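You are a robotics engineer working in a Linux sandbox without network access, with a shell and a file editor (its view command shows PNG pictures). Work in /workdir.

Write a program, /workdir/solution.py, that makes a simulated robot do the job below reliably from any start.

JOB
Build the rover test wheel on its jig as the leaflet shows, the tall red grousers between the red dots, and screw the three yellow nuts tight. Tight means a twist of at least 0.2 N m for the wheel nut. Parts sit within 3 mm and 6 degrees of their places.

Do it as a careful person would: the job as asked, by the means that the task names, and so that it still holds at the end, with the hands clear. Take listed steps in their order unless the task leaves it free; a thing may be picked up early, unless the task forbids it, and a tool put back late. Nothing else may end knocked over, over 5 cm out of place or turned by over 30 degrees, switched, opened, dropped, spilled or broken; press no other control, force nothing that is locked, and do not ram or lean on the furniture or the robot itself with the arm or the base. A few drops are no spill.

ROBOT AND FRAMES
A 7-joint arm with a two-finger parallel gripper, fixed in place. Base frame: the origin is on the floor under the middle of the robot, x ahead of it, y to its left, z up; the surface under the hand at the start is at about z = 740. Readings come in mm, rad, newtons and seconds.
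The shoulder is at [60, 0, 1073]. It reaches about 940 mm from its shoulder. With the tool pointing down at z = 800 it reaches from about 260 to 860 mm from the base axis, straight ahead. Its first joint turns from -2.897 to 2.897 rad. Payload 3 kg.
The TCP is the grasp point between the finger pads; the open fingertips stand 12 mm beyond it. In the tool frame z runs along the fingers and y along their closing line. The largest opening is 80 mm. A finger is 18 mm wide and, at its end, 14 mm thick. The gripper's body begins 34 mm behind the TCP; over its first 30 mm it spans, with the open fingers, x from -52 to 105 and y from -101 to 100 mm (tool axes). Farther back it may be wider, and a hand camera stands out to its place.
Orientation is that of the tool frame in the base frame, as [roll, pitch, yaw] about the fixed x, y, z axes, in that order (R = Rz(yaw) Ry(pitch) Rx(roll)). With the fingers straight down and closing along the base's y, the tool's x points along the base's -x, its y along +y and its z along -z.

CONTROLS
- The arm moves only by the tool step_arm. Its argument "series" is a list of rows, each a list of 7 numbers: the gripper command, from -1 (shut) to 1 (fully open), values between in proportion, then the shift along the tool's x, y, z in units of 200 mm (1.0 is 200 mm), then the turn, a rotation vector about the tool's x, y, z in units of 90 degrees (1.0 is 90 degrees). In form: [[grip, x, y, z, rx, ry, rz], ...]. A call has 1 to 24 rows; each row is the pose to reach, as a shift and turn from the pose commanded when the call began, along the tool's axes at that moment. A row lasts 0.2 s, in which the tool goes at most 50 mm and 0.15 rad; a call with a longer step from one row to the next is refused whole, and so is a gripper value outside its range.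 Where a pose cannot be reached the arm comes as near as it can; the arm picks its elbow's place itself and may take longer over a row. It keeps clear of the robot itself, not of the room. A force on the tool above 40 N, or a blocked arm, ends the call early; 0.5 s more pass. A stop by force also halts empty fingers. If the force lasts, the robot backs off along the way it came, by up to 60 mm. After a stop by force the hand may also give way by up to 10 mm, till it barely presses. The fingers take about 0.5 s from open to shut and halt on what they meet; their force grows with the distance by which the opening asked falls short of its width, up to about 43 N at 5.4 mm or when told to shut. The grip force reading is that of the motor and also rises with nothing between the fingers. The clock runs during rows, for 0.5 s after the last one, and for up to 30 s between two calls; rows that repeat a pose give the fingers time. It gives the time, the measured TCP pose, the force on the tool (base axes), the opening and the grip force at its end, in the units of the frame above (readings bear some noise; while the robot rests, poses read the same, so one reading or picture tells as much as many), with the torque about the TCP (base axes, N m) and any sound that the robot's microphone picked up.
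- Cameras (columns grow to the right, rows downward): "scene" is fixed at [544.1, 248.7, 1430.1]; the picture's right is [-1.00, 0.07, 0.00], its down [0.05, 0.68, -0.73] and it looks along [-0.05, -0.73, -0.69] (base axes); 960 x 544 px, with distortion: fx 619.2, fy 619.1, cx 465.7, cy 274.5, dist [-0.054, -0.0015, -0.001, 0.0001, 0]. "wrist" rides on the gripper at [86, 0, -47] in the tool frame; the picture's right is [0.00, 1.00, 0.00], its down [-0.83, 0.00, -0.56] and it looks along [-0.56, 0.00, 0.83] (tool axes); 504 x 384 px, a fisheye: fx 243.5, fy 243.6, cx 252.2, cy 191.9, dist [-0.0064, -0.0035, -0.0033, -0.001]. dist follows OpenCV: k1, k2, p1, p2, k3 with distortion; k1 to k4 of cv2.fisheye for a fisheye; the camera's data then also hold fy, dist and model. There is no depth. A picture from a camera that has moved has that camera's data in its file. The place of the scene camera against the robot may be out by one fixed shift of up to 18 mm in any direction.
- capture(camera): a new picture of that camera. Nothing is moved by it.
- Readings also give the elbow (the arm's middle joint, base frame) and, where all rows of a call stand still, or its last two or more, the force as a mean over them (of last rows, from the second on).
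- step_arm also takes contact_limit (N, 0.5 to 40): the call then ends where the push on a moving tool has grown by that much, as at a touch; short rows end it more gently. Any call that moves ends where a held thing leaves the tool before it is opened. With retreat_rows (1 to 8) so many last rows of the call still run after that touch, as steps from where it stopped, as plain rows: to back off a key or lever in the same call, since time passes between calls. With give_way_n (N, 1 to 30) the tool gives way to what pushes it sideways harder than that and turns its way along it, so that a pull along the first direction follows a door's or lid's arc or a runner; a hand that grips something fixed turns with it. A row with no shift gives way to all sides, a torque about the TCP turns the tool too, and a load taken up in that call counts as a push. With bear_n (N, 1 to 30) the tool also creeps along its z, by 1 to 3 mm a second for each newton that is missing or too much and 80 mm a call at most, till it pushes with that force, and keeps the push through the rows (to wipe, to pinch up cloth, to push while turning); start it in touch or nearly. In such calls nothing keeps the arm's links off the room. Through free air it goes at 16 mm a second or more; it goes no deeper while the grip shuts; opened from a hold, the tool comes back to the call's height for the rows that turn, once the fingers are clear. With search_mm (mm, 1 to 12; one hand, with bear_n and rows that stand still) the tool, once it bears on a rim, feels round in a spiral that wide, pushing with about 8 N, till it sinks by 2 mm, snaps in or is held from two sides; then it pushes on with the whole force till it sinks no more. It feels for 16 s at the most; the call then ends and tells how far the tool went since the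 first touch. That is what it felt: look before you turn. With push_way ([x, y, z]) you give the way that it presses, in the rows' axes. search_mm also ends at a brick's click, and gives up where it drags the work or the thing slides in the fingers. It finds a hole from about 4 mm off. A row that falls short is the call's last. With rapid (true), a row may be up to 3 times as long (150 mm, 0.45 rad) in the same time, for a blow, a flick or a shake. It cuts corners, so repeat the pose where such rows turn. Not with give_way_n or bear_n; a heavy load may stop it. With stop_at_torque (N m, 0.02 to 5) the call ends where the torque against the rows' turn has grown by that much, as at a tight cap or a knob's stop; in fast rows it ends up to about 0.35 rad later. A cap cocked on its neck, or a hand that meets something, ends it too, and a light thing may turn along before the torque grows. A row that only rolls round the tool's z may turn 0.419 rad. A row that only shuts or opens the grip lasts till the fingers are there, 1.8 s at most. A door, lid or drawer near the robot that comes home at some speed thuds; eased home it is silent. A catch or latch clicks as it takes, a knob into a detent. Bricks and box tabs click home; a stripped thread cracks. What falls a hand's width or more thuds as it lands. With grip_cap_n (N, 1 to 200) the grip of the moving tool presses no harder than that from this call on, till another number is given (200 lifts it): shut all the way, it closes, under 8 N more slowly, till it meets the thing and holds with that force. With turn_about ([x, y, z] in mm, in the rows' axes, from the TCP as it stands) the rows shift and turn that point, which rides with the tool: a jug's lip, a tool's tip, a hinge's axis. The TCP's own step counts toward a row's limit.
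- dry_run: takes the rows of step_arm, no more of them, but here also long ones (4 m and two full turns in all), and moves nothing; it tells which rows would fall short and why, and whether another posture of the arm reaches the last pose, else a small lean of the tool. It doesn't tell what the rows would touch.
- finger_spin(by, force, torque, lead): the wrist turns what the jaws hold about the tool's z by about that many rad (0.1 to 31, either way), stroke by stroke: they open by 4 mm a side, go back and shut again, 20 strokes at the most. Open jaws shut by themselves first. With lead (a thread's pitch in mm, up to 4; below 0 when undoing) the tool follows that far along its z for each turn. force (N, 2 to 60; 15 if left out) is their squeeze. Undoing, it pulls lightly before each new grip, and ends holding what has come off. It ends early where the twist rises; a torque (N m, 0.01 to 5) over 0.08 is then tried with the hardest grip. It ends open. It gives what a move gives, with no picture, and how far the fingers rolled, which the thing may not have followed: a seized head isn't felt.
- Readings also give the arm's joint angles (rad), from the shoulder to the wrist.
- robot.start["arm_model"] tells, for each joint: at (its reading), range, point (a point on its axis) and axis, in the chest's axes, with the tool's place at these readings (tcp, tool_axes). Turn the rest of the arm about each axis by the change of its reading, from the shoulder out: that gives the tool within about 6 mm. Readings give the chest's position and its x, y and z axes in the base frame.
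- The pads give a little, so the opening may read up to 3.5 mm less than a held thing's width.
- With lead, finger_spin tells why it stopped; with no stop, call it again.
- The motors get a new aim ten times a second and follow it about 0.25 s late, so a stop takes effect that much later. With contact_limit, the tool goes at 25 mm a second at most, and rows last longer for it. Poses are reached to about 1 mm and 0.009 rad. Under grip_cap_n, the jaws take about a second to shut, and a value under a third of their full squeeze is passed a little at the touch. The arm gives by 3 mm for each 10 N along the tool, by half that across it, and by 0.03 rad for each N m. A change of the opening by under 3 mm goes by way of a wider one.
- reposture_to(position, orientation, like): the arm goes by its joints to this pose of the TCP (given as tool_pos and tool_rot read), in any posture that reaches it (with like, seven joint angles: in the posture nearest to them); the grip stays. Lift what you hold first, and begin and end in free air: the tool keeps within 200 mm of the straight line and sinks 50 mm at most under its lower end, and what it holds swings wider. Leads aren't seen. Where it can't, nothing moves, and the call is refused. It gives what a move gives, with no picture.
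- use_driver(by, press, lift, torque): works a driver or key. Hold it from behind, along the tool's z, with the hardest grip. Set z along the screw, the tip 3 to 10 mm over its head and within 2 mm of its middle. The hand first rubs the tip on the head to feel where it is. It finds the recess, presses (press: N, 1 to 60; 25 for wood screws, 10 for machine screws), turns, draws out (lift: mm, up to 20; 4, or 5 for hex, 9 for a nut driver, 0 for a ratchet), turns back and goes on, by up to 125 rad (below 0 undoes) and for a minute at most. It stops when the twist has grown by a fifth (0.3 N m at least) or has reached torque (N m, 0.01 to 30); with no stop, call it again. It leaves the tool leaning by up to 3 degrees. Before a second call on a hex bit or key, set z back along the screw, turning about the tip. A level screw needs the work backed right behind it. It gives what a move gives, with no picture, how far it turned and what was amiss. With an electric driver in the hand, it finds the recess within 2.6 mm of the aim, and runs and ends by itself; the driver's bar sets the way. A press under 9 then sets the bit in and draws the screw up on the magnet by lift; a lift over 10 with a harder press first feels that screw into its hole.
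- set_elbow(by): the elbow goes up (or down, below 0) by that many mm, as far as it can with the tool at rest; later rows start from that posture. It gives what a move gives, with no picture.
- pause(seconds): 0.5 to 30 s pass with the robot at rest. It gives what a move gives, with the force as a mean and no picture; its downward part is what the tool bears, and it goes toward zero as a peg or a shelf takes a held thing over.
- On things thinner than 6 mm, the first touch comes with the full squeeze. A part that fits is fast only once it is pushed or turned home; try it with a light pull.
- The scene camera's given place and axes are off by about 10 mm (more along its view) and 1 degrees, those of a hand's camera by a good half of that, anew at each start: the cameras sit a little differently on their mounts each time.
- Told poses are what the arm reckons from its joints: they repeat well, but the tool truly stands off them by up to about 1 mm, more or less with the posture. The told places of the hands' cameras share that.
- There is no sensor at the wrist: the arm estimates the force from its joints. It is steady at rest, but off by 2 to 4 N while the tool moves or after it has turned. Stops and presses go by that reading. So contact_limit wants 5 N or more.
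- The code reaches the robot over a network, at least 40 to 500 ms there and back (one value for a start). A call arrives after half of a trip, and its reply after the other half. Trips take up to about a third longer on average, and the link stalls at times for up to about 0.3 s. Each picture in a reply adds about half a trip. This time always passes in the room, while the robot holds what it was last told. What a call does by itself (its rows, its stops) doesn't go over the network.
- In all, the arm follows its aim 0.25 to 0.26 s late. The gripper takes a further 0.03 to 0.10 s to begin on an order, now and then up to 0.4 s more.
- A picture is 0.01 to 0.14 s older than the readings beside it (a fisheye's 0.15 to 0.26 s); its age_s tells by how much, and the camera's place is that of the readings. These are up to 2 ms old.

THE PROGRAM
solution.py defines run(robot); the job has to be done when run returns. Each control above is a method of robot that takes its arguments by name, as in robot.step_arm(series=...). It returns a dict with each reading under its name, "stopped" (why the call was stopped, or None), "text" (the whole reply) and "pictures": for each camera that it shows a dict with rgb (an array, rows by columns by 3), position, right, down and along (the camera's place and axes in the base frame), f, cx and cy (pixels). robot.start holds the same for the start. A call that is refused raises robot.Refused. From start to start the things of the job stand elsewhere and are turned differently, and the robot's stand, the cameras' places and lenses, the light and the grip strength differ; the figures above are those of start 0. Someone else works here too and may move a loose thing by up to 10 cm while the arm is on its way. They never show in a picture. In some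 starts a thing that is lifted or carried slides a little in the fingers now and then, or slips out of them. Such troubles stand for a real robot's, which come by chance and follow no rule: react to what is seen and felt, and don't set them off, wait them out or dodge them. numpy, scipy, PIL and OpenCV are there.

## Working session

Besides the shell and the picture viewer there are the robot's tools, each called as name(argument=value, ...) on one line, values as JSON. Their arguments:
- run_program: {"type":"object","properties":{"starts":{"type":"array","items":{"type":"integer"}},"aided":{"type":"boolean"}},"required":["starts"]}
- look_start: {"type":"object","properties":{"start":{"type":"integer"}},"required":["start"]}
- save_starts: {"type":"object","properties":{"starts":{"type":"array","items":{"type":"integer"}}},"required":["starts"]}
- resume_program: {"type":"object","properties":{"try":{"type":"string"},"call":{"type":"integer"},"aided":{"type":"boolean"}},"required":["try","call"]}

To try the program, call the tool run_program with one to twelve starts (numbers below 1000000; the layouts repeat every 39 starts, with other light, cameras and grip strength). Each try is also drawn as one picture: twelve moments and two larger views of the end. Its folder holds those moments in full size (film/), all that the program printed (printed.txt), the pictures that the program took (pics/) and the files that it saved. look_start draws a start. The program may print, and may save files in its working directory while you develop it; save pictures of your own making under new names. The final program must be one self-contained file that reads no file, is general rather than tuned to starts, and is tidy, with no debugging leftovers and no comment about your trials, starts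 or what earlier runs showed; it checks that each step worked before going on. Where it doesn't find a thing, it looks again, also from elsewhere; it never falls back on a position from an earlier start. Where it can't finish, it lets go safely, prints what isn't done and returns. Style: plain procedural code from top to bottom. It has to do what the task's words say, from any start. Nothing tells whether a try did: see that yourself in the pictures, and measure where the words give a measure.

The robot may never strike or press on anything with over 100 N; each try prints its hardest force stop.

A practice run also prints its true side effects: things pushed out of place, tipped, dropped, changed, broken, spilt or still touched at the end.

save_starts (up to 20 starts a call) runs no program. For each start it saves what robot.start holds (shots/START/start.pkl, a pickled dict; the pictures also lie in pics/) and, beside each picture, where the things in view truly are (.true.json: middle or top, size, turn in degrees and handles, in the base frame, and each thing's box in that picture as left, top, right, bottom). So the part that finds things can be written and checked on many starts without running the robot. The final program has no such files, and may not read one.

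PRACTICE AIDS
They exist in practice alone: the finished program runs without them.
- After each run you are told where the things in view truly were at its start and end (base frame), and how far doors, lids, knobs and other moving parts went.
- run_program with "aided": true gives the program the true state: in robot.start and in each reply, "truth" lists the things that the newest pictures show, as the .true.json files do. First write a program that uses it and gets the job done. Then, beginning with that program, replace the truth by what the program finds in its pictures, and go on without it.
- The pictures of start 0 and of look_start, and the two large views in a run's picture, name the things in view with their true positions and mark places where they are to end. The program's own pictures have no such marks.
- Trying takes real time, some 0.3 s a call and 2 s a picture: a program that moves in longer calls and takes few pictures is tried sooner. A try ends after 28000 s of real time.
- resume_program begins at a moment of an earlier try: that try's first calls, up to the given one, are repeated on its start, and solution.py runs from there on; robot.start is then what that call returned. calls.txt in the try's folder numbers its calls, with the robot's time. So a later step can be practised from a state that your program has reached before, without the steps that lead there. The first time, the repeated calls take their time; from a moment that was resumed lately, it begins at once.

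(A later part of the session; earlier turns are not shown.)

```bash
cd /workdir && cat src/10_head.py src/20_models.py src/30_vision.py
```

```text
"""Builds the rover test wheel on its jig.

Order of the leaflet: hub flange, slotted rim, three tall grousers, six low
grousers, keeper disc, three nuts.  Every thing is found by fitting a model of
its edges to the pictures of the hand camera, which is calibrated first.
Lengths are mm, angles degrees unless they are joint angles or rotation
vectors, and a pose is a 4 x 4 matrix in the base frame.
"""
import itertools

import cv2
import numpy as np
from numpy.linalg import inv, norm
from scipy.ndimage import gaussian_filter1d
from scipy.optimize import least_squares
from scipy.spatial.transform import Rotation

TABLE = 740.0
SHOULDER = np.array([60.0, 0.0, 1073.0])
STUD_RADIUS = 32.0          # of the circle that the three studs stand on
STUD_TOP = 105.0            # heights over the foot of the jig
FLANGE_SEAT = 30.0
RIM_SEAT = 38.0
KEEPER_SEAT = 88.0
NUT_SEAT = 92.0
THREAD = 6.0                # a nut that rests on the thread stands this high over its seat
PITCH = 1.0
TORQUE = 0.35               # N m, to which the nuts are turned where the grip allows
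TIGHT = 0.22                # N m, which they have to take; the job asks for 0.2
SLOT_BACK = 48.5            # from the rim's axis to the back of a grouser
SLOT_FLOOR = 5.0
LENGTH = {"tall": 37.5, "low": 25.5}
COUNT = {"flange": 1, "rim": 1, "tall": 3, "low": 6, "keeper": 1, "nut": 3}     # in the leaflet's order
NAMES = {"flange": "hub flange", "rim": "slotted rim", "tall": "tall grousers",
         "low": "low grousers", "keeper": "keeper disc", "nut": "tight wheel nuts"}

state = {}


# ---------------------------------------------------------------- poses

def frame(x=0.0, y=0.0, z=0.0, yaw=0.0, pitch=0.0, roll=0.0):
    pose = np.eye(4)
    pose[:3, :3] = Rotation.from_euler("xyz", [roll, pitch, yaw], degrees=True).as_matrix()
    pose[:3, 3] = x, y, z
    return pose


def step_pose(step):
    """Pose (or poses) of a shift and a rotation vector."""
    step = np.asarray(step, float)
    pose = np.tile(np.eye(4), step.shape[:-1] + (1, 1))
    pose[..., :3, :3] = Rotation.from_rotvec(step[..., 3:]).as_matrix()
    pose[..., :3, 3] = step[..., :3]
    return pose


def step_between(a, b):
    """Shift and rotation vector from pose a to pose b, in the axes of a."""
    change = inv(a) @ b
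    return np.r_[change[:3, 3], Rotation.from_matrix(change[:3, :3]).as_rotvec()]


def is_near(a, b, distance, angle):
    step = step_between(a, b)
    return norm(step[:3]) < distance and np.degrees(norm(step[3:])) < angle


def apply(pose, points):
    return points @ np.swapaxes(pose[..., :3, :3], -1, -2) + pose[..., None, :3, 3]


def shifted(pose, x=0.0, y=0.0, z=0.0):
    pose = pose.copy()
    pose[:3, 3] += x, y, z
    return pose


def unit(vectors):
    return vectors / (norm(vectors, axis=-1, keepdims=True) + 1e-9)


def heading(angle):
    return np.array([np.cos(np.radians(angle)), np.sin(np.radians(angle)), 0.0])


def angle_of(vector):
    return np.degrees(np.arctan2(vector[1], vector[0]))


def wrap(angle, period=360.0):
    return (angle + period / 2) % period - period / 2


def tilt_of(pose):
    return np.degrees(np.arccos(np.clip(pose[2, 2], -1, 1)))


def spread(x, y, z, about_x, about_y, about_z):
    return np.r_[x, y, z, np.radians([about_x, about_y, about_z])]


# ---------------------------------------------------------------- models
# A solid is ("box", x0, x1, y0, y1, z0, z1) or ("tube", x, y, inner, outer, z0, z1).
# An edge sample is a row of point, tangent, the normals of its two faces and,
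# for the outline of a cylinder, the signed radius.

def line_edge(a, b, normal, other_normal, gap):
    a, b = np.array(a, float), np.array(b, float)
    count = max(1, int(norm(b - a) / gap))
    return [np.r_[a + (b - a) * (k + 0.5) / count, unit(b - a), normal, other_normal, 0]
            for k in range(count)]


def circle_edge(x, y, z, radius, up, outward, gap):
    count = max(8, int(2 * np.pi * radius / gap))
    return [np.r_[[x, y, z] + radius * heading(a), heading(a + 90), 0, 0, up, outward * heading(a), 0]
            for a in np.arange(count) * 360 / count]


def solid_edges(solid, gap):
    rows = []
    if solid[0] == "tube":
        _, x, y, inner, outer, low, high = solid
        rows += circle_edge(x, y, high, outer, 1, 1, gap) + circle_edge(x, y, low, outer, -1, 1, gap)
        if inner:
            rows += circle_edge(x, y, high, inner, 1, 0, gap) + circle_edge(x, y, low, inner, -1, 0, gap)
        for z in np.arange(low + gap, high - gap / 2, gap):
            rows += [np.r_[x, y, z, 0, 0, 1, np.zeros(6), side * outer] for side in (-1, 1)]
        return rows
    limits, axes = np.reshape(solid[1:], (3, 2)).astype(float), np.eye(3)
    for along, i, j in itertools.product(range(3), (0, 1), (0, 1)):
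        u, v = (along + 1) % 3, (along + 2) % 3
        corner = axes[u] * limits[u, i] + axes[v] * limits[v, j]
        a, b = (corner + axes[along] * end for end in limits[along])
        rows += line_edge(a, b, axes[u] * (2 * i - 1), axes[v] * (2 * j - 1), gap)
    return rows


def distance_to(solids, points):
    """Distance of points from the solids, negative inside."""
    nearest = np.full(points.shape[:-1], np.inf)
    x, y, z = points[..., 0], points[..., 1], points[..., 2]
    for shape, a, b, c, d, low, high in solids:
        gaps = [np.maximum(low - z, z - high)]
        if shape == "box":
            gaps += [np.maximum(a - x, x - b), np.maximum(c - y, y - d)]
        else:
            radius = np.hypot(x - a, y - b)
            gaps.append(np.maximum(c - radius, radius - d) if c else radius - d)
        outside = np.sqrt(sum(np.maximum(gap, 0) ** 2 for gap in gaps))
        nearest = np.minimum(nearest, outside + np.minimum(np.maximum.reduce(gaps), 0))
    return nearest


def skin_of(solids, gap):
    """Points at most gap apart all over the solids' surfaces."""
    points = []
    for shape, a, b, c, d, low, high in solids:
        spans = [(a, b), (c, d), (low, high)] if shape == "box" else [(c, d), (0, 2 * np.pi * d), (low, high)]
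        u, v, z = np.meshgrid(*[np.linspace(first, last, int((last - first) / gap) + 2) for first, last in spans])
        if shape == "tube":
            u, v = a + u * np.cos(v / d), b + u * np.sin(v / d)
        outside = np.ones(z.shape, bool)
        outside[1:-1, 1:-1, 1:-1] = False
        points.append(np.column_stack([u[outside], v[outside], z[outside]]))
    return np.vstack(points)


def make_model(solids, gap, colour, turn, marks=(), rests=(np.eye(4),)):
    """turn is the smallest turn about z that maps the thing onto itself (0: any);
    rests are the ways in which it can lie or lean, the upright one first."""
    edges = np.array([row for solid in solids for row in solid_edges(solid, gap)])
    for normal, other in ((6, 9), (9, 6)):
        beyond = edges[:, :3] + 0.2 * edges[:, normal:normal + 3] - 0.2 * edges[:, other:other + 3]
        above = beyond + 0.4 * edges[:, other:other + 3]
        flush = (distance_to(solids, beyond) < 0) & (distance_to(solids, above) > 0)
        edges = edges[~flush]
    hull = edges[edges[:, 12] == 0, :3]
    low, high = hull.min(0), hull.max(0)
    random = np.random.default_rng(0)
    body = random.uniform(low, high, (4000, 3))
    edges = random.permutation(np.vstack([edges, *marks]))
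    return dict(solids=solids, edges=edges, marks=marks, hull=hull, skin=skin_of(solids, 1.8),
                body=body[distance_to(solids, body) < -0.4][:50], middle=(low + high) / 2,
                size=norm(high - low) / 2, colour=colour, turn=turn,
                rests=[shifted(rest, z=-(hull @ rest[2, :3]).min()) for rest in rests])


def hole_marks(z):
    return [circle_edge(*(STUD_RADIUS * heading(a))[:2], z, 3.35, 1, 0, 1.2) for a in (0, 120, 240)]


def rim_marks():
    up = [0, 0, 1]
    outline = [(60, 1.8), (53.7, 1.8), (53.7, 5.35), (48.1, 5.35)]
    outline += [(r, -side) for r, side in reversed(outline)]
    marks = hole_marks(4.7)
    for a in range(0, 360, 40):
        corners = apply(frame(yaw=a), np.array([(r, side, 50.0) for r, side in outline]))
        marks += [line_edge(p, q, up, up, 2.5) for p, q in zip(corners, corners[1:])]
    for a, side in itertools.product((0, 120, 240), (-12.5, 12.5)):
        marks.append(circle_edge(*(52 * heading(a + side))[:2], 50.1, 3.1, 1, 0, 1.5))
    return marks


def leaflet_marks():
    front = [-1, 0, 0]
    return ([line_edge((0, y, 8), (0, y, 269), front, front, 14) for y in (-67, 67)]
            + [line_edge((0, -200, z), (0, 200, z), front, front, 14) for z in (94.5, 182.5, 269)])


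def grouser_model(kind, colour):
    length = LENGTH[kind]
    droop = np.degrees(np.arctan2(3.3, length - 4.7))
    rests = [np.eye(4)] + [frame(pitch=pitch, roll=90) for pitch in (droop, -90, -12, -35, -60, 35, 60, 90)]
    return make_model([("box", 0, 4.7, -4.8, 4.8, 0, 45), ("box", 4.7, length, -1.5, 1.5, 0, 45)],
                      1.5, colour, 360, rests=rests)


def tipped(*angles):
    return [frame(pitch=angle) for angle in angles]


MODELS = {
    "jig": make_model(
        [("box", -65, 65, -65, 65, 0, 6), ("tube", 0, 0, 0, 41.3, 6, 29.3)]
        + [("tube", *(STUD_RADIUS * heading(a))[:2], 0, 2.9, 29.3, STUD_TOP) for a in (0, 120, 240)]
        + [("tube", x, y, 0, 4, 6, 9) for x in (-55, 55) for y in (-55, 55)], 4, None, 360),
    "board": make_model([("box", -140, 140, -80, 80, 0, 6)], 7, "grey", 180),
    "clip": make_model([("box", 6.5, 22, -5.5, 5.5, 0, 10)], 4, None, 360),
    "leaflet": make_model([("box", 0, 3, -210, 210, 0, 300)], 14, None, 360, leaflet_marks(),
                          [frame(z=3.5, pitch=30)]),
    "flange": make_model([("tube", 0, 0, 0, 41, 0, 8), ("tube", 0, 0, 0, 13.8, 8, 22.5)],
                         4, "blue", 120, hole_marks(8), tipped(0, 15, 35)),
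    "rim": make_model([("tube", 0, 0, 43.3, 60.1, 0, 50), ("tube", 0, 0, 14.4, 43.3, 0, 4.7)],
                      5, None, 120, rim_marks(), tipped(0, 10, 25)),
    "keeper": make_model([("tube", 0, 0, 0, 57.9, 0, 4.2), ("tube", 0, 0, 0, 12.4, 4.2, 16.5)],
                         4, "green", 120, hole_marks(4.2), tipped(0, 15, 35)),
    "tall": grouser_model("tall", "red"),
    "low": grouser_model("low", "black"),
    "nut": make_model([("tube", 0, 0, 3.1, 6.7, 0, 13.8), ("tube", 0, 0, 3.1, 12.2, 13.8, 25.6)],
                      2, "yellow", 0, rests=tipped(0, 68, 90, 180)),
}
CLIPS = [frame(x, y, 6) for x in (-46, 21, 88) for y in (-52, 0, 52)]
CAMERA = frame(85.7, 0, -46.6, pitch=-34.23) @ frame(yaw=90)


def hand_solids(opening):
    """The hand in the tool frame: six boxes of the fingers, then body, wrist, plug and camera."""
    half = opening / 2
    solids = []
    for inner, outer, width, back, front in ((0, 14, 9, -6, 12), (6, 19, 10, -14, -6), (8, 25, 10.5, -34, -14)):
        solids += [("box", -width, width, half + inner, half + outer, back, front),
                   ("box", -width, width, -half - outer, -half - inner, back, front)]
    return solids + [("box", -22, 22, -102, 102, -105, -34), ("tube", 0, 0, 0, 55, -280, -105),
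                     ("box", -52, 33, -32, 32, -105, -44),
                     ("box", 70, 100, -16, 16, -80, -53), ("box", 70, 112, -16, 16, -90, -63)]


def middle_of(kind, pose):
    return pose[..., :3, :3] @ MODELS[kind]["middle"] + pose[..., :3, 3]


def twins(kind, pose):
    """All the poses in which the thing looks and fits the same."""
    if kind in LENGTH:
        return [pose, pose @ frame(z=45, roll=180)]
    return [pose @ frame(yaw=a) for a in range(0, 360, MODELS[kind]["turn"] or 15)]


def misfit(kind, pose, wanted):
    """Distance and angle between two poses of a thing."""
    distance = norm(middle_of(kind, pose) - middle_of(kind, wanted))
    if kind == "nut":
        return distance, tilt_of(inv(wanted) @ pose)
    return distance, min(np.degrees(norm(step_between(wanted, twin)[3:])) for twin in twins(kind, pose))
# ---------------------------------------------------------------- pictures

def project(view, points):
    local = (points - view["camera"][:3, 3]) @ view["camera"][:3, :3]
    radius = np.hypot(local[..., 0], local[..., 1]) + 1e-9
    k = view["dist"]
    if view["fisheye"]:
        a = np.minimum(np.arctan2(radius, local[..., 2]), 1.5)
        a2 = a * a
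        reach = a * (1 + a2 * (k[0] + a2 * (k[1] + a2 * (k[2] + a2 * k[3]))))
    else:
        a = np.minimum(radius / np.maximum(local[..., 2], 1e-3), 1.5)
        reach = a * (1 + a * a * (k[0] + a * a * k[1]))
    return local[..., :2] * (reach / radius)[..., None] * view["f"] + view["c"]


def pixels_at(image, places):
    column = np.clip(places[..., 0] + 0.5, 0, image.shape[1] - 1).astype(int)
    row = np.clip(places[..., 1] + 0.5, 0, image.shape[0] - 1).astype(int)
    return image[row, column]


def edge_field(image, blur, floor):
    """Per pixel, the direction of the gradient as a doubled angle, of length near 1 on clear edges."""
    smooth = cv2.GaussianBlur(image, (0, 0), blur)
    gx, gy = (cv2.Sobel(smooth, cv2.CV_32F, *order) / 8 for order in ((1, 0), (0, 1)))
    xx, yy, xy = (gx * gx).sum(2), (gy * gy).sum(2), (gx * gy).sum(2)
    floor = floor * (0.5 + smooth.mean(2) / 100)
    return np.dstack([xx - yy, 2 * xy]) / (xx + yy + floor ** 2)[..., None]


def colour_map(view, colour):
    """Per pixel, from 0 to 1, how well it has the colour."""
    if colour not in view:
        image = cv2.GaussianBlur(view["image"], (0, 0), 0.8) / view["white"]
        hue, saturation, value = cv2.split(cv2.cvtColor(image + 0.03, cv2.COLOR_RGB2HSV))
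        if colour == "grey":
            fit = np.clip((0.8 - value) / 0.2, 0, 1)
        elif colour == "black":
            around = cv2.morphologyEx(value, cv2.MORPH_CLOSE, np.ones((91, 91), np.uint8))
            fit = np.clip((0.85 - value / around) / 0.35, 0, 1) * np.clip((0.5 - saturation) / 0.15, 0, 1)
        else:
            middle, width = {"red": (0, 20), "yellow": (47, 20), "green": (130, 40), "blue": (218, 35)}[colour]
            fit = np.clip((width - abs(wrap(hue - middle))) / 8, 0, 1) * np.clip((saturation - 0.2) / 0.15, 0, 1)
        view[colour] = fit.astype(np.float32)
    return view[colour]


def told_camera(picture):
    pose = frame(*picture["position"])
    axes = np.column_stack([picture["right"], picture["down"], picture["along"]])
    pose[:3, :3] = Rotation.from_matrix(axes).as_matrix()
    return pose


def mount_view(view):
    """Places a view of the hand camera by the present calibration, and masks the hand in it."""
    view["tool"] = shifted(view["told"], *-state["camera_shift"]) @ inv(CAMERA)
    view["camera"] = view["tool"] @ CAMERA @ step_pose(state["mount"])
    rows, columns = np.indices(view["free"].shape)
    hand = (np.hypot(columns - view["c"][0], rows - view["c"][1]) > 1.01 * view["f"][0]).astype(np.uint8)
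    for solid in hand_solids(view["opening"])[:7]:
        outline = apply(view["tool"], np.array(solid_edges(solid, 4))[:, :3])
        hull = cv2.convexHull(project(view, outline).astype(np.int32))
        if solid[4] - solid[3] < 100:
            cv2.fillConvexPoly(hand, hull, 1)
    front = project(view, apply(view["tool"], np.array([(22.0, y, -34) for y in range(-102, 103, 12)])))
    cv2.fillPoly(hand, [np.vstack([front, [front[-1, 0], 999], [front[0, 0], 999]]).astype(np.int32)], 1)
    margin = 7 if state["mount"].any() else 41
    view["free"][3:-3, 3:-3] = 1 - cv2.dilate(hand, np.ones((margin, margin), np.uint8))[3:-3, 3:-3]


def make_view(picture, opening):
    image = picture["rgb"].astype(np.float32)
    pale = image[(image.min(2) > 0.72 * image.max(2)) & (image.max(2) > 60)]
    white = np.median(pale, axis=0) if len(pale) > 500 else np.full(3, 120.0)
    view = dict(image=image, white=white.astype(np.float32), field=edge_field(image, 1.0, 2.5),
                free=np.zeros(image.shape[:2], np.float32), told=told_camera(picture),
                camera=told_camera(picture), opening=opening, fisheye=picture["model"] == "fisheye",
                f=np.array([picture["f"], picture["fy"]]), c=np.array([picture["cx"], picture["cy"]]),
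                dist=picture["dist"])
    view["free"][3:-3, 3:-3] = 1
    if view["fisheye"]:
        mount_view(view)
    return view


# ---------------------------------------------------------------- fitting models to pictures

def facing_edges(edges, eye):
    """Places of the edge samples for an eye (or eyes) in the model's frame, and which of them face it."""
    rays = eye[..., None, :] - edges[:, :3]
    facing = ((rays * edges[:, 6:9]).sum(-1) > 0) | ((rays * edges[:, 9:12]).sum(-1) > 0) | (edges[:, 12] != 0)
    sideways = unit(rays[..., [1, 0, 2]] * [-1, 1, 0])
    return edges[:, :3] + edges[:, 12:] * sideways, facing


def visible_edges(kind, pose, eye, others=()):
    """Points and tangents, in the model's frame, of the edges that nothing hides from the eye."""
    model = MODELS[kind]
    eye = apply(inv(pose), eye)[0]
    points, facing = facing_edges(model["edges"], eye)
    points, tangents = points[facing], model["edges"][facing, 3:6]
    steps = np.r_[1.2:12:1.2, 12:100:2.5]
    rays = points[:, None] + unit(eye - points)[:, None] * steps[:, None]
    clear = distance_to(model["solids"], rays).min(1) > -0.25
    for other in others:
        shape = MODELS[other["kind"]]
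        apart = norm(middle_of(other["kind"], other["pose"]) - middle_of(kind, pose))
        if apart < model["size"] + shape["size"] + 90:
            clear &= distance_to(shape["solids"], apply(inv(other["pose"]) @ pose, rays[:, 2:])).min(1) > -0.4
    return points[clear], tangents[clear]


def edge_normals(view, points, tangents):
    places = project(view, points)
    along = unit(project(view, points + 0.2 * tangents) - places)
    return places, along[..., ::-1] * [-1, 1]


def agreement(field, normals):
    nx, ny = normals[..., 0], normals[..., 1]
    return field[..., 0] * (nx * nx - ny * ny) + field[..., 1] * 2 * nx * ny


def colour_share(kind, poses, view):
    model = MODELS[kind]
    places = project(view, apply(poses, model["body"]))
    free = pixels_at(view["free"], places)
    return (pixels_at(colour_map(view, model["colour"]), places) * free).sum(-1) / (free.sum(-1) + 1)


def quick_score(kind, poses, views, marks_only=False):
    """How well each of many poses fits the views; hidden edges are only roughly left out."""
    edges = np.vstack(MODELS[kind]["marks"]) if marks_only else MODELS[kind]["edges"][:160]
    total = np.zeros(len(poses))
    for view in views:
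        points, facing = facing_edges(edges, apply(inv(poses), view["camera"][None, :3, 3])[:, 0])
        places, normals = edge_normals(view, apply(poses, points), edges[:, 3:6] @ poses[:, :3, :3].swapaxes(1, 2))
        counted = facing * pixels_at(view["free"], places)
        total += (agreement(pixels_at(view["field"], places), normals) * counted).sum(1) / (counted.sum(1) + 15)
        if MODELS[kind]["colour"]:
            total += 0.5 * colour_share(kind, poses, view)
    return total / len(views)


def anneal(kind, pose, views, reach, pivot, count):
    """Random search about a pose, over steps of about reach in the pivot's frame."""
    random = np.random.default_rng(1)
    best = np.zeros((1, 6))
    for scale, number, keep in ((1, 3 * count, 30), (0.4, count, 20), (0.2, count, 10), (0.1, count, 5), (0.05, count, 1)):
        steps = best[random.integers(len(best), size=number)] + random.uniform(-1, 1, (number, 6)) * reach * scale
        steps = np.vstack([best, steps])
        scores = quick_score(kind, pivot @ step_pose(steps) @ inv(pivot) @ pose, views)
        best = steps[np.argsort(-scores)[:keep]]
    return best[0]


def match_edges(view, pose, points, tangents, window):
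    """Looks across each edge sample, window pixels either way, for the edge in the picture."""
    places, normals = edge_normals(view, apply(pose, points), tangents @ pose[:3, :3].T)
    inside = pixels_at(view["free"], places) > 0
    points, places, normals = points[inside], places[inside], normals[inside]
    if not len(points):
        return dict(view=view, points=points, places=places, normals=normals, weights=np.zeros(0))
    offsets = np.arange(-window - 1.5, window + 1.51, 0.25)
    line = (places[:, None] + offsets[:, None] * normals[:, None]).astype(np.float32)
    along = (normals[:, None, ::-1] * [-1, 1]).astype(np.float32)
    profile = sum(cv2.remap(view["image"], line + k * along, None, cv2.INTER_CUBIC,
                            borderMode=cv2.BORDER_REPLICATE) for k in (-1, 0, 1)) / 3
    slope = norm(gaussian_filter1d(profile, 2.2, axis=1, order=1), axis=2)[:, 5:-5] * 4
    offsets = offsets[6:-6]
    before, here, after = slope[:, :-2], slope[:, 1:-1], slope[:, 2:]
    peaks = np.sqrt(here) * (here >= before) * (here > after) * np.exp(-(offsets / window) ** 2)
    at = np.arange(len(points)), peaks.argmax(1)
    fraction = (before[at] - after[at]) / (2 * (before[at] - 2 * here[at] + after[at]) - 1e-9)
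    places = places + normals * (offsets[at[1]] + 0.25 * np.clip(fraction, -1, 1))[:, None]
    weights = np.clip(1.5 * agreement(pixels_at(view["field"], places), normals) - 0.3, 0, 1) * (peaks[at] > 0)
    return dict(view=view, points=points, places=places, normals=normals, weights=weights)


def edge_errors(match, poses):
    return ((project(match["view"], apply(poses, match["points"])) - match["places"]) * match["normals"]).sum(-1)


def fit(kind, pose, views, reach, others=(), pivot=None, effort=300):
    """Best pose within about reach of the given one, and how well the pictures bear it out.

    reach is in the axes of pivot, by default the base's axes at the thing's middle;
    effort is the size of the random search that goes first."""
    if pivot is None:
        pivot = frame(*middle_of(kind, pose))
    local = inv(pivot) @ pose
    step = anneal(kind, pose, views, reach, pivot, effort) if effort else np.zeros(6)
    probes = np.diag(spread(0.05, 0.05, 0.05, 0.05, 0.05, 0.05))
    prior = np.diag(1 / (reach + 1e-6) ** 2)
    pose = pivot @ step_pose(step) @ local
    edges = [visible_edges(kind, pose, view["camera"][:3, 3], others) for view in views]
    for window in (4, 3, 2, 1.5, 1.5):
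        matches = [match_edges(view, pose, *seen, window) for view, seen in zip(views, edges)]
        weights = np.concatenate([match["weights"] for match in matches])
        for _ in range(3):
            poses = pivot @ step_pose(np.vstack([step, step + probes])) @ local
            errors = np.concatenate([edge_errors(match, poses) for match in matches], axis=1)
            slopes = (errors[1:] - errors[0]) / probes.diagonal()[:, None]
            trusted = slopes * weights / (1 + (errors[0] / (0.3 * window)) ** 2)
            step = step - np.linalg.solve(trusted @ slopes.T + prior, trusted @ errors[0] + prior @ step)
        pose = pivot @ step_pose(step) @ local
    edge_share = (weights * np.exp(-(errors[0] / 1.0) ** 2)).sum() / (len(weights) + 10)
    colour = np.mean([colour_share(kind, pose, view) for view in views]) if MODELS[kind]["colour"] else 1.0
    return dict(kind=kind, pose=pose, quality=edge_share * min(1.0, colour / 0.6), step=step, matches=matches)


def from_above(views, ground, colour=None):
    """The edge field (or a colour's map) on a level grid of points, as a mean over the views."""
    total, seen = 0, 0.5
    for view in views:
        places = cv2.resize(project(view, cv2.resize(ground, (150, 150))).astype(np.float32), ground.shape[:2])
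        free = cv2.remap(view["free"], places, None, cv2.INTER_NEAREST)[..., None]
        if colour:
            layer = cv2.remap(colour_map(view, colour), places, None, cv2.INTER_LINEAR)[..., None]
        else:
            layer = edge_field(cv2.remap(view["image"], places, None, cv2.INTER_LINEAR), 0.9, 4.0)
        total, seen = total + layer * free, seen + free
    return total / seen


def sweep(kind, rest, views, centre, radius, count):
    """The count likeliest places of a thing that lies in the pose rest, within radius of centre."""
    model = MODELS[kind]
    cell = np.clip(model["size"] / 20, 1.5, 4)
    half, border = int(radius / cell), int(model["size"] / cell) + 2
    ticks = np.arange(-half - border, half + border + 1) * cell
    ground = np.dstack([*np.meshgrid(ticks + centre[0], ticks + centre[1]), np.zeros((len(ticks),) * 2)])
    rest = shifted(rest, *-middle_of(kind, rest)[:2], TABLE)
    points, tangents = visible_edges(kind, rest, np.array([0, 0, TABLE + 1000.0]))
    points, tangents = apply(rest, points), tangents @ rest[:3, :3].T
    level = abs(tangents[:, 2]) < 0.9
    points, normals = points[level][:90], unit(tangents[level][:90, [1, 0, 2]] * [-1, 1, 0])
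    body = apply(rest, model["body"][:25])
    heights = np.round(points[:, 2] / (2 * cell))
    fields = {height: cv2.split(from_above(views, ground + [0, 0, points[heights == height, 2].mean()]))
              for height in set(heights)}
    if model["colour"]:
        tint = from_above(views, ground + [0, 0, body[:, 2].mean()], model["colour"])[..., 0]

    def window(image, point):
        column, row = np.round(point[:2] / cell).astype(int) + border
        return image[row:row + 2 * half + 1, column:column + 2 * half + 1]

    best = np.full((2 * half + 1,) * 2, -1, np.float32)
    best_yaw = np.zeros_like(best)
    turn = max(model["turn"], 1) if abs(rest[2, 2]) > 0.99 else 360
    for yaw in np.arange(0, turn, np.degrees(2 * cell / model["size"])):
        turned = frame(yaw=yaw)
        score = np.zeros_like(best)
        for point, (nx, ny, _), height in zip(apply(turned, points), apply(turned, normals), heights):
            for part, share in zip(fields[height], (nx * nx - ny * ny, 2 * nx * ny)):
                cv2.scaleAdd(window(part, point), share / len(points), score, score)
        for point in apply(turned, body) if model["colour"] else ():
            cv2.scaleAdd(window(tint, point), 0.6 / len(body), score, score)
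        best_yaw[score > best] = yaw
        best = np.maximum(best, score)
    poses = []
    for _ in range(count):
        row, column = np.unravel_index(best.argmax(), best.shape)
        poses.append(frame(*ground[row + border, column + border], yaw=best_yaw[row, column]) @ rest)
        cv2.circle(best, (int(column), int(row)), int(min(20, 0.7 * model["size"]) / cell), -1, -1)
    return poses
```

```bash
cd /workdir && cat src/35_calibration.py src/40_arm.py src/50_stock.py
```

```text
def best_of(fits):
    return max(fits, key=lambda found: found["quality"])


def aim_point(view):
    """Where the camera's axis meets the table."""
    camera = view["camera"]
    return camera[:3, 3] + camera[:3, 2] * (TABLE - camera[2, 3]) / camera[2, 2]


def spot_jig(view, centre, radius):
    """The jig in a view whose camera is only roughly placed."""
    reach = spread(6, 6, 10, 1, 1, 4)
    plate = best_of(fit("jig", pose, [view], reach) for pose in sweep("jig", np.eye(4), [view], centre, radius, 3))
    return best_of(fit("jig", plate["pose"] @ frame(yaw=yaw), [view], reach / 2) for yaw in (0, 90, 180, 270))


def solve_mount(pose, matches):
    """Sets the hand camera's mount so that one level pose of the jig agrees with all views; returns that pose."""
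    pose = frame(*pose[:2, 3], TABLE, angle_of(pose[:, 0]))
    prior = np.r_[spread(10, 10, 10, 1, 1, 1), spread(50, 50, 0.1, 0.01, 0.01, 20)]

    def errors(numbers):
        rows = [0.3 * numbers / prior]
        for match in matches:
            match["view"]["camera"] = match["view"]["tool"] @ CAMERA @ step_pose(numbers[:6])
            rows.append(edge_errors(match, pose @ step_pose(numbers[6:])) * np.sqrt(match["weights"]))
        return np.concatenate(rows)

    numbers = least_squares(errors, np.r_[state["mount"], np.zeros(6)], x_scale=prior).x
    numbers = least_squares(errors, numbers, x_scale=prior, loss="soft_l1", f_scale=0.4).x
    state["mount"] = numbers[:6]
    return pose @ step_pose(numbers[6:])


def calibrate(views, centre):
    """Finds how the hand camera sits on its mount from views of the jig; returns the jig."""
    sights = [spot_jig(view, centre, 60) for view in views]
    jig = best_of(sights)
    sights = [s for s in sights if s["quality"] > 0.6 * jig["quality"] and misfit("jig", s["pose"], jig["pose"])[1] < 10]
    for reach in (spread(4, 4, 4, 1, 1, 2), spread(1, 1, 1, 0.2, 0.2, 0.5), spread(1, 1, 1, 0.2, 0.2, 0.5)):
        pose = solve_mount(jig["pose"], [sight["matches"][0] for sight in sights if sight["quality"] > 0.3])
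        for view in views:
            mount_view(view)
        sights = [fit("jig", pose, [view], reach, effort=300 if reach[0] > 2 else 0) for view in views]
    note("mount", deg(state["mount"]), [(round(float(s["quality"]), 2), deg(s["step"])[:3].tolist()) for s in sights])  #D
    return fit("jig", pose, views, spread(1, 1, 0, 0, 0, 1), effort=0)
# ---------------------------------------------------------------- the arm

DOWN = frame(pitch=180)
WRIST_MIDDLE = 48           # the hand's yaw against the arm with the last joint in the middle of its range
ROUND_THE_MAST = [(140, 540, 1100, 30), (185, 500, 1150, 90), (185, 130, 1330, 90), (60, 130, 1330, 60)]


def azimuth_of(point):
    return wrap(angle_of(point - SHOULDER) - 30) + 30


def wrist_of(tool):
    head = tool[:3, 3] - 207 * tool[:3, 2]
    return head + 88 * unit(np.cross(np.cross(tool[:3, 2], SHOULDER - head), tool[:3, 2]))


def stretch_of(tool):
    """Distance from the shoulder to the wrist; the straight arm spans 719 mm."""
    return norm(wrist_of(tool) - SHOULDER)


def drawn_in(tool, stretch):
    """The pose, moved toward the robot as far as it takes to keep within that stretch."""
    while stretch_of(tool) > stretch:
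        tool = shifted(tool, *-3 * heading(azimuth_of(tool[:3, 3])))
    return tool


def tool_numbers(tool):
    """Position, lean from straight down as a rotation vector, the yaw at which the
    wrist is in the middle of its range, and the twist from there."""
    lean = unit(np.cross([0, 0, -1], tool[:3, 2])) * np.arccos(np.clip(-tool[2, 2], -1, 1))
    yaw = angle_of(Rotation.from_rotvec(-lean).apply(-tool[:3, 0]))
    middle = azimuth_of(tool[:3, 3] - 207 * tool[:3, 2]) + WRIST_MIDDLE
    return np.r_[tool[:3, 3], lean, middle, wrap(yaw - middle)]


def tool_from(numbers):
    return step_pose(numbers[:6]) @ frame(yaw=numbers[6] + numbers[7]) @ DOWN


def path_through(waypoints, stride=45.0, turn=0.14):
    """Poses at most stride mm and turn rad apart that turn the wrist the way it can go."""
    poses = []
    for start, end in zip(waypoints, waypoints[1:]):
        a, b = tool_numbers(start), tool_numbers(end)
        angle = norm(b[3:6] - a[3:6]) + np.radians(abs((b - a)[6:].sum()))
        count = int(max(norm(b[:3] - a[:3]) / stride, angle / turn)) + 1
        poses += [tool_from(a + (b - a) * (k + 1) / count) for k in range(count)]
    return poses


def record(reply, aim=None):
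    """Keeps the readings, and the pose that the arm is told to hold, from which the next rows count."""
    roll, pitch, yaw = np.degrees(reply["tool_rot"])
    tool = frame(*reply["tool_pos"], yaw, pitch, roll)
    if aim is not None and "on the row's line" in (reply["stopped"] or ""):
        aim[:3, 3] = tool[:3, 3]
    elif reply["stopped"]:
        aim = None
    state["aim"] = aim if aim is not None and is_near(tool, aim, 4, 1) else tool.copy()
    state.update(tool=tool, opening=reply["opening"], joints=reply["joint angles"])
    note_reply(reply)  #D
    return reply


def rows_of(steps):
    """One row for each step (a shift and a rotation vector from the present pose)."""
    return [[float(v) for v in (state["grip"] / 40 - 1, *step[:3] / 200, *step[3:] / (np.pi / 2))] for step in steps]


def send(steps, **options):
    return record(state["robot"].step_arm(series=rows_of(steps), **options), state["aim"] @ step_pose(steps[-1]))


def can_reach(*waypoints):
    """Asks the robot whether its joints allow the way through these poses."""
    steps = [step_between(state["aim"], pose) for pose in path_through([state["aim"], *waypoints], 100, 0.7)]
    try:
        return "fall short" not in state["robot"].dry_run(series=rows_of(steps))["text"]
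    except state["robot"].Refused:
        return False


def move(*waypoints, stride=45.0, turn=0.14, rest=0, **options):
    """Goes through the waypoints and stays for rest rows. Tells whether nothing stopped it."""
    poses = path_through([state["aim"], *waypoints], stride, turn)
    poses += poses[-1:] * rest
    start = state["aim"]
    for first in range(0, len(poses), 22):
        batch = poses[first:first + 22]
        reply = send([step_between(start, pose) for pose in batch], **options)
        start = batch[-1]
        if reply["stopped"] or not is_near(state["tool"], start, 8, 3):
            return False
    return True


def ease_to(tool, limit, stride=5.0):
    """A slow move that makes up for the arm's lag and ends at a touch. Tells whether it got there."""
    state["aim"][:3, 3] = state["tool"][:3, 3]
    return move(tool, stride=stride, rest=1, contact_limit=limit)


def reposture(tool):
    """Goes to the pose by the joints, with the elbow in the arm's upright plane."""
    like = [np.radians(azimuth_of(tool[:3, 3])), 0.4, 0, 1.8, 0, 1, -np.radians(tool_numbers(tool)[7] + WRIST_MIDDLE)]
    try:
        record(state["robot"].reposture_to(position=tool[:3, 3].tolist(), like=[float(v) for v in like],
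                                           orientation=Rotation.from_matrix(tool[:3, :3]).as_euler("xyz").tolist()))
    except state["robot"].Refused:
        note("reposture refused")  #D
        return False
    return True


def unfold(tool):
    """First move of the arm. If the forearm is hooked behind the mast on the robot's own stand,
    the hand is led back round the mast and over the shoulder."""
    if not reposture(tool) and azimuth_of(state["tool"][:3, 3]) > 100:
        move(*[frame(*(SHOULDER + radius * heading(azimuth))[:2], height, yaw) @ DOWN
               for azimuth, radius, height, yaw in ROUND_THE_MAST])
        reposture(tool)
    move(tool, rest=1)


def set_grip(opening):
    state["grip"] = min(opening, 80.0)
    send(np.zeros((1, 6)))


def look(camera="wrist"):
    """A picture, once the arm has come to rest."""
    send(np.zeros((1, 6)))
    reply = state["robot"].capture(camera=camera)
    note_view(reply)  #D
    return make_view(reply["pictures"][camera], state["opening"])


def view_pose(point, turn, distance, lean=0.0):
    """Tool pose from which the hand camera has the point well in view; at turn 0 it looks away from the robot."""
    slant = np.radians(22)
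    spot = CAMERA[:3, 3] + distance * np.array([-np.sin(slant), 0, np.cos(slant)])
    return drawn_in(frame(*point, yaw=azimuth_of(point) + turn, pitch=lean) @ DOWN @ frame(*-spot), 700)
# ---------------------------------------------------------------- finding the things
# state["things"] lists all that is known, each as a dict with kind, pose and seat;
# seat is None till the thing is part of the wheel.

FAINT, FOUND, SURE = 0.24, 0.3, 0.45        # qualities of a fit: worth a look, good enough, beyond doubt


def things_of(kind):
    return [thing for thing in state["things"] if thing["kind"] == kind]


def all_but(thing):
    return [other for other in state["things"] if other is not thing]


def is_loose(thing):
    return thing["seat"] is None


def jig_pose():
    return things_of("jig")[0]["pose"]


def missing(kind):
    return COUNT.get(kind, 1) - len(things_of(kind))


def views_of(kind, pose, views):
    """The three nearest of the views that show the place."""
    body = apply(pose, MODELS[kind]["body"])
    shares = [pixels_at(view["free"], project(view, body)).mean() for view in views]
    showing = [view for view, share in zip(views, shares) if share >= 0.7 * max(shares)]
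    return sorted(showing, key=lambda view: norm(view["camera"][:3, 3] - body.mean(0)))[:3]


def fit_resting(kind, pose, views, others, effort=300):
    """Fits a thing that rests near the given pose, and finds how its holes and dots are turned."""
    views = views_of(kind, pose, views)
    reach = spread(4, 4, 0.3, 0.1, 0.1, min(300 / MODELS[kind]["size"], 12))
    if kind == "nut" and abs(pose[2, 2]) > 0.99:
        reach[5] = 0
    found = fit(kind, pose, views, reach, others, effort=effort)
    if MODELS[kind]["turn"] == 120:
        poses = np.array([found["pose"] @ frame(yaw=yaw) for yaw in range(-60, 60)])
        pose = poses[quick_score(kind, poses, views, marks_only=True).argmax()]
        found = fit(kind, pose, views, reach, others, effort=0)
    return found


def level_at(points):
    """Height of what a thing rests on at these points: the table, the board or the foot of the jig."""
    gaps = [distance_to(MODELS[plate["kind"]]["solids"], apply(inv(plate["pose"]), points) * [1, 1, 0] + [0, 0, 3])
            for plate in things_of("board") + things_of("jig")]
    return TABLE + 6 * (np.min(gaps, axis=0) < -2)


def gap_under(kind, pose):
    points = apply(pose, MODELS[kind]["hull"])
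    return (points[:, 2] - level_at(points)).min()


def fit_leaning(kind, pose, views, others):
    """Like fit_resting, but the thing may be propped up by something."""
    flat = fit_resting(kind, pose, views, others, effort=60)
    pose = fit(kind, flat["pose"], views, spread(2, 2, 4, 9, 9, 4), others, effort=100)["pose"]
    gap = gap_under(kind, pose)
    propped = fit_resting(kind, shifted(pose, z=-gap if gap < 2 else 0), views, others, effort=0)
    is_flat = gap_under(kind, flat["pose"]) > -2.5 and flat["quality"] > 0.85 * propped["quality"]
    return flat if is_flat else propped


def overlaps(thing, other):
    body = apply(inv(other["pose"]) @ thing["pose"], MODELS[thing["kind"]]["body"])
    return other["kind"] != "clip" and (distance_to(MODELS[other["kind"]]["solids"], body) < 0).mean() > 0.25


def is_new(found, quality):
    return found["quality"] > quality and not any(overlaps(found, other) for other in state["things"])


def add_best(kind, fits):
    """Takes the best of the fits into the known things, as long as things of the kind are missing."""
    for found in sorted(fits, key=lambda found: -found["quality"]):
        if missing(kind) and found["kind"] == kind and is_new(found, FOUND):
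            state["things"].append(dict(kind=kind, pose=found["pose"], seat=None))
            note("found", desc(found))  #D


def search(kind, views, centre, radius):
    """Looks for the missing things of a kind, upright on the table or on the board."""
    if not missing(kind):
        return
    poses = [pose for height in ((0, 6) if MODELS[kind]["size"] < 40 else (0,)) for pose in
             sweep(kind, shifted(MODELS[kind]["rests"][0], z=height), views, centre, radius, missing(kind) + 1)
             if kind not in COUNT or level_at(middle_of(kind, pose))[0] == TABLE + height]
    add_best(kind, [fit_resting(kind, pose, views, state["things"]) for pose in poses])


def search_clips(views):
    """Looks for grousers in the clips of the parts board."""
    for board in things_of("board"):
        ways = [pose @ np.array(CLIPS) for pose in twins("board", board["pose"])]
        clips = max(ways, key=lambda poses: sum(quick_score(kind, poses, views).sum() for kind in LENGTH))
        state["things"] += [dict(kind="clip", pose=pose, seat=None) for pose in clips]
        fits = [best_of(fit_resting(kind, pose, views, state["things"]) for kind in LENGTH) for pose in clips]
        for kind in LENGTH:
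            add_best(kind, fits)


def blanked(view, kind):
    """The view without the edges and the colour of those known things that might pass for one of the kind."""
    colour, known = MODELS[kind]["colour"], np.zeros(view["free"].shape, np.uint8)
    for thing in state["things"] if colour == "black" else things_of(kind):
        points = MODELS[thing["kind"]]["skin"]
        if thing["kind"] in ("jig", "board", "flange", "rim", "keeper"):
            points = visible_edges(thing["kind"], thing["pose"], view["camera"][:3, 3], all_but(thing))[0]
        places = project(view, apply(thing["pose"], points))
        column, row = np.clip(places + 0.5, 0, np.array(known.shape[::-1]) - 1).astype(int).T
        known[row, column] = 1
    rest = 1 - cv2.dilate(known, np.ones((5, 5), np.uint8))
    tint = {colour: colour_map(view, colour) * rest} if colour else {}
    return dict(view, field=view["field"] * rest[..., None], **tint)


def scour(kind, views, centre, radius, likely):
    """Fits, the best first, of an unknown thing that lies any way up within radius of centre
    (low down, or on top of the wheel, as centre is) or stands in one of the likely poses."""
    fits = [fit_resting(kind, pose, views, state["things"], effort=0)
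            for pose in likely if norm((middle_of(kind, pose) - centre)[:2]) < radius]
    views = [blanked(view, kind) for view in views]
    poses = []
    for rest in MODELS[kind]["rests"]:
        aloft = centre[2] - TABLE - middle_of(kind, rest)[2] + np.arange(-12, 13, 6)
        for height in (0, 6) if centre[2] < TABLE + 60 else aloft:
            poses += sweep(kind, shifted(rest, z=height), views, centre, radius, 3 if radius > 30 else 1)
    poses = np.array([fit(kind, pose, views, spread(5, 5, 0, 0, 0, 8), effort=40)["pose"] for pose in poses])
    poses = poses[np.argsort(-quick_score(kind, poses, views))[:8]]
    fits += [fit_leaning(kind, pose, views, state["things"]) for pose in poses]
    return sorted(fits, key=lambda found: -found["quality"])
```

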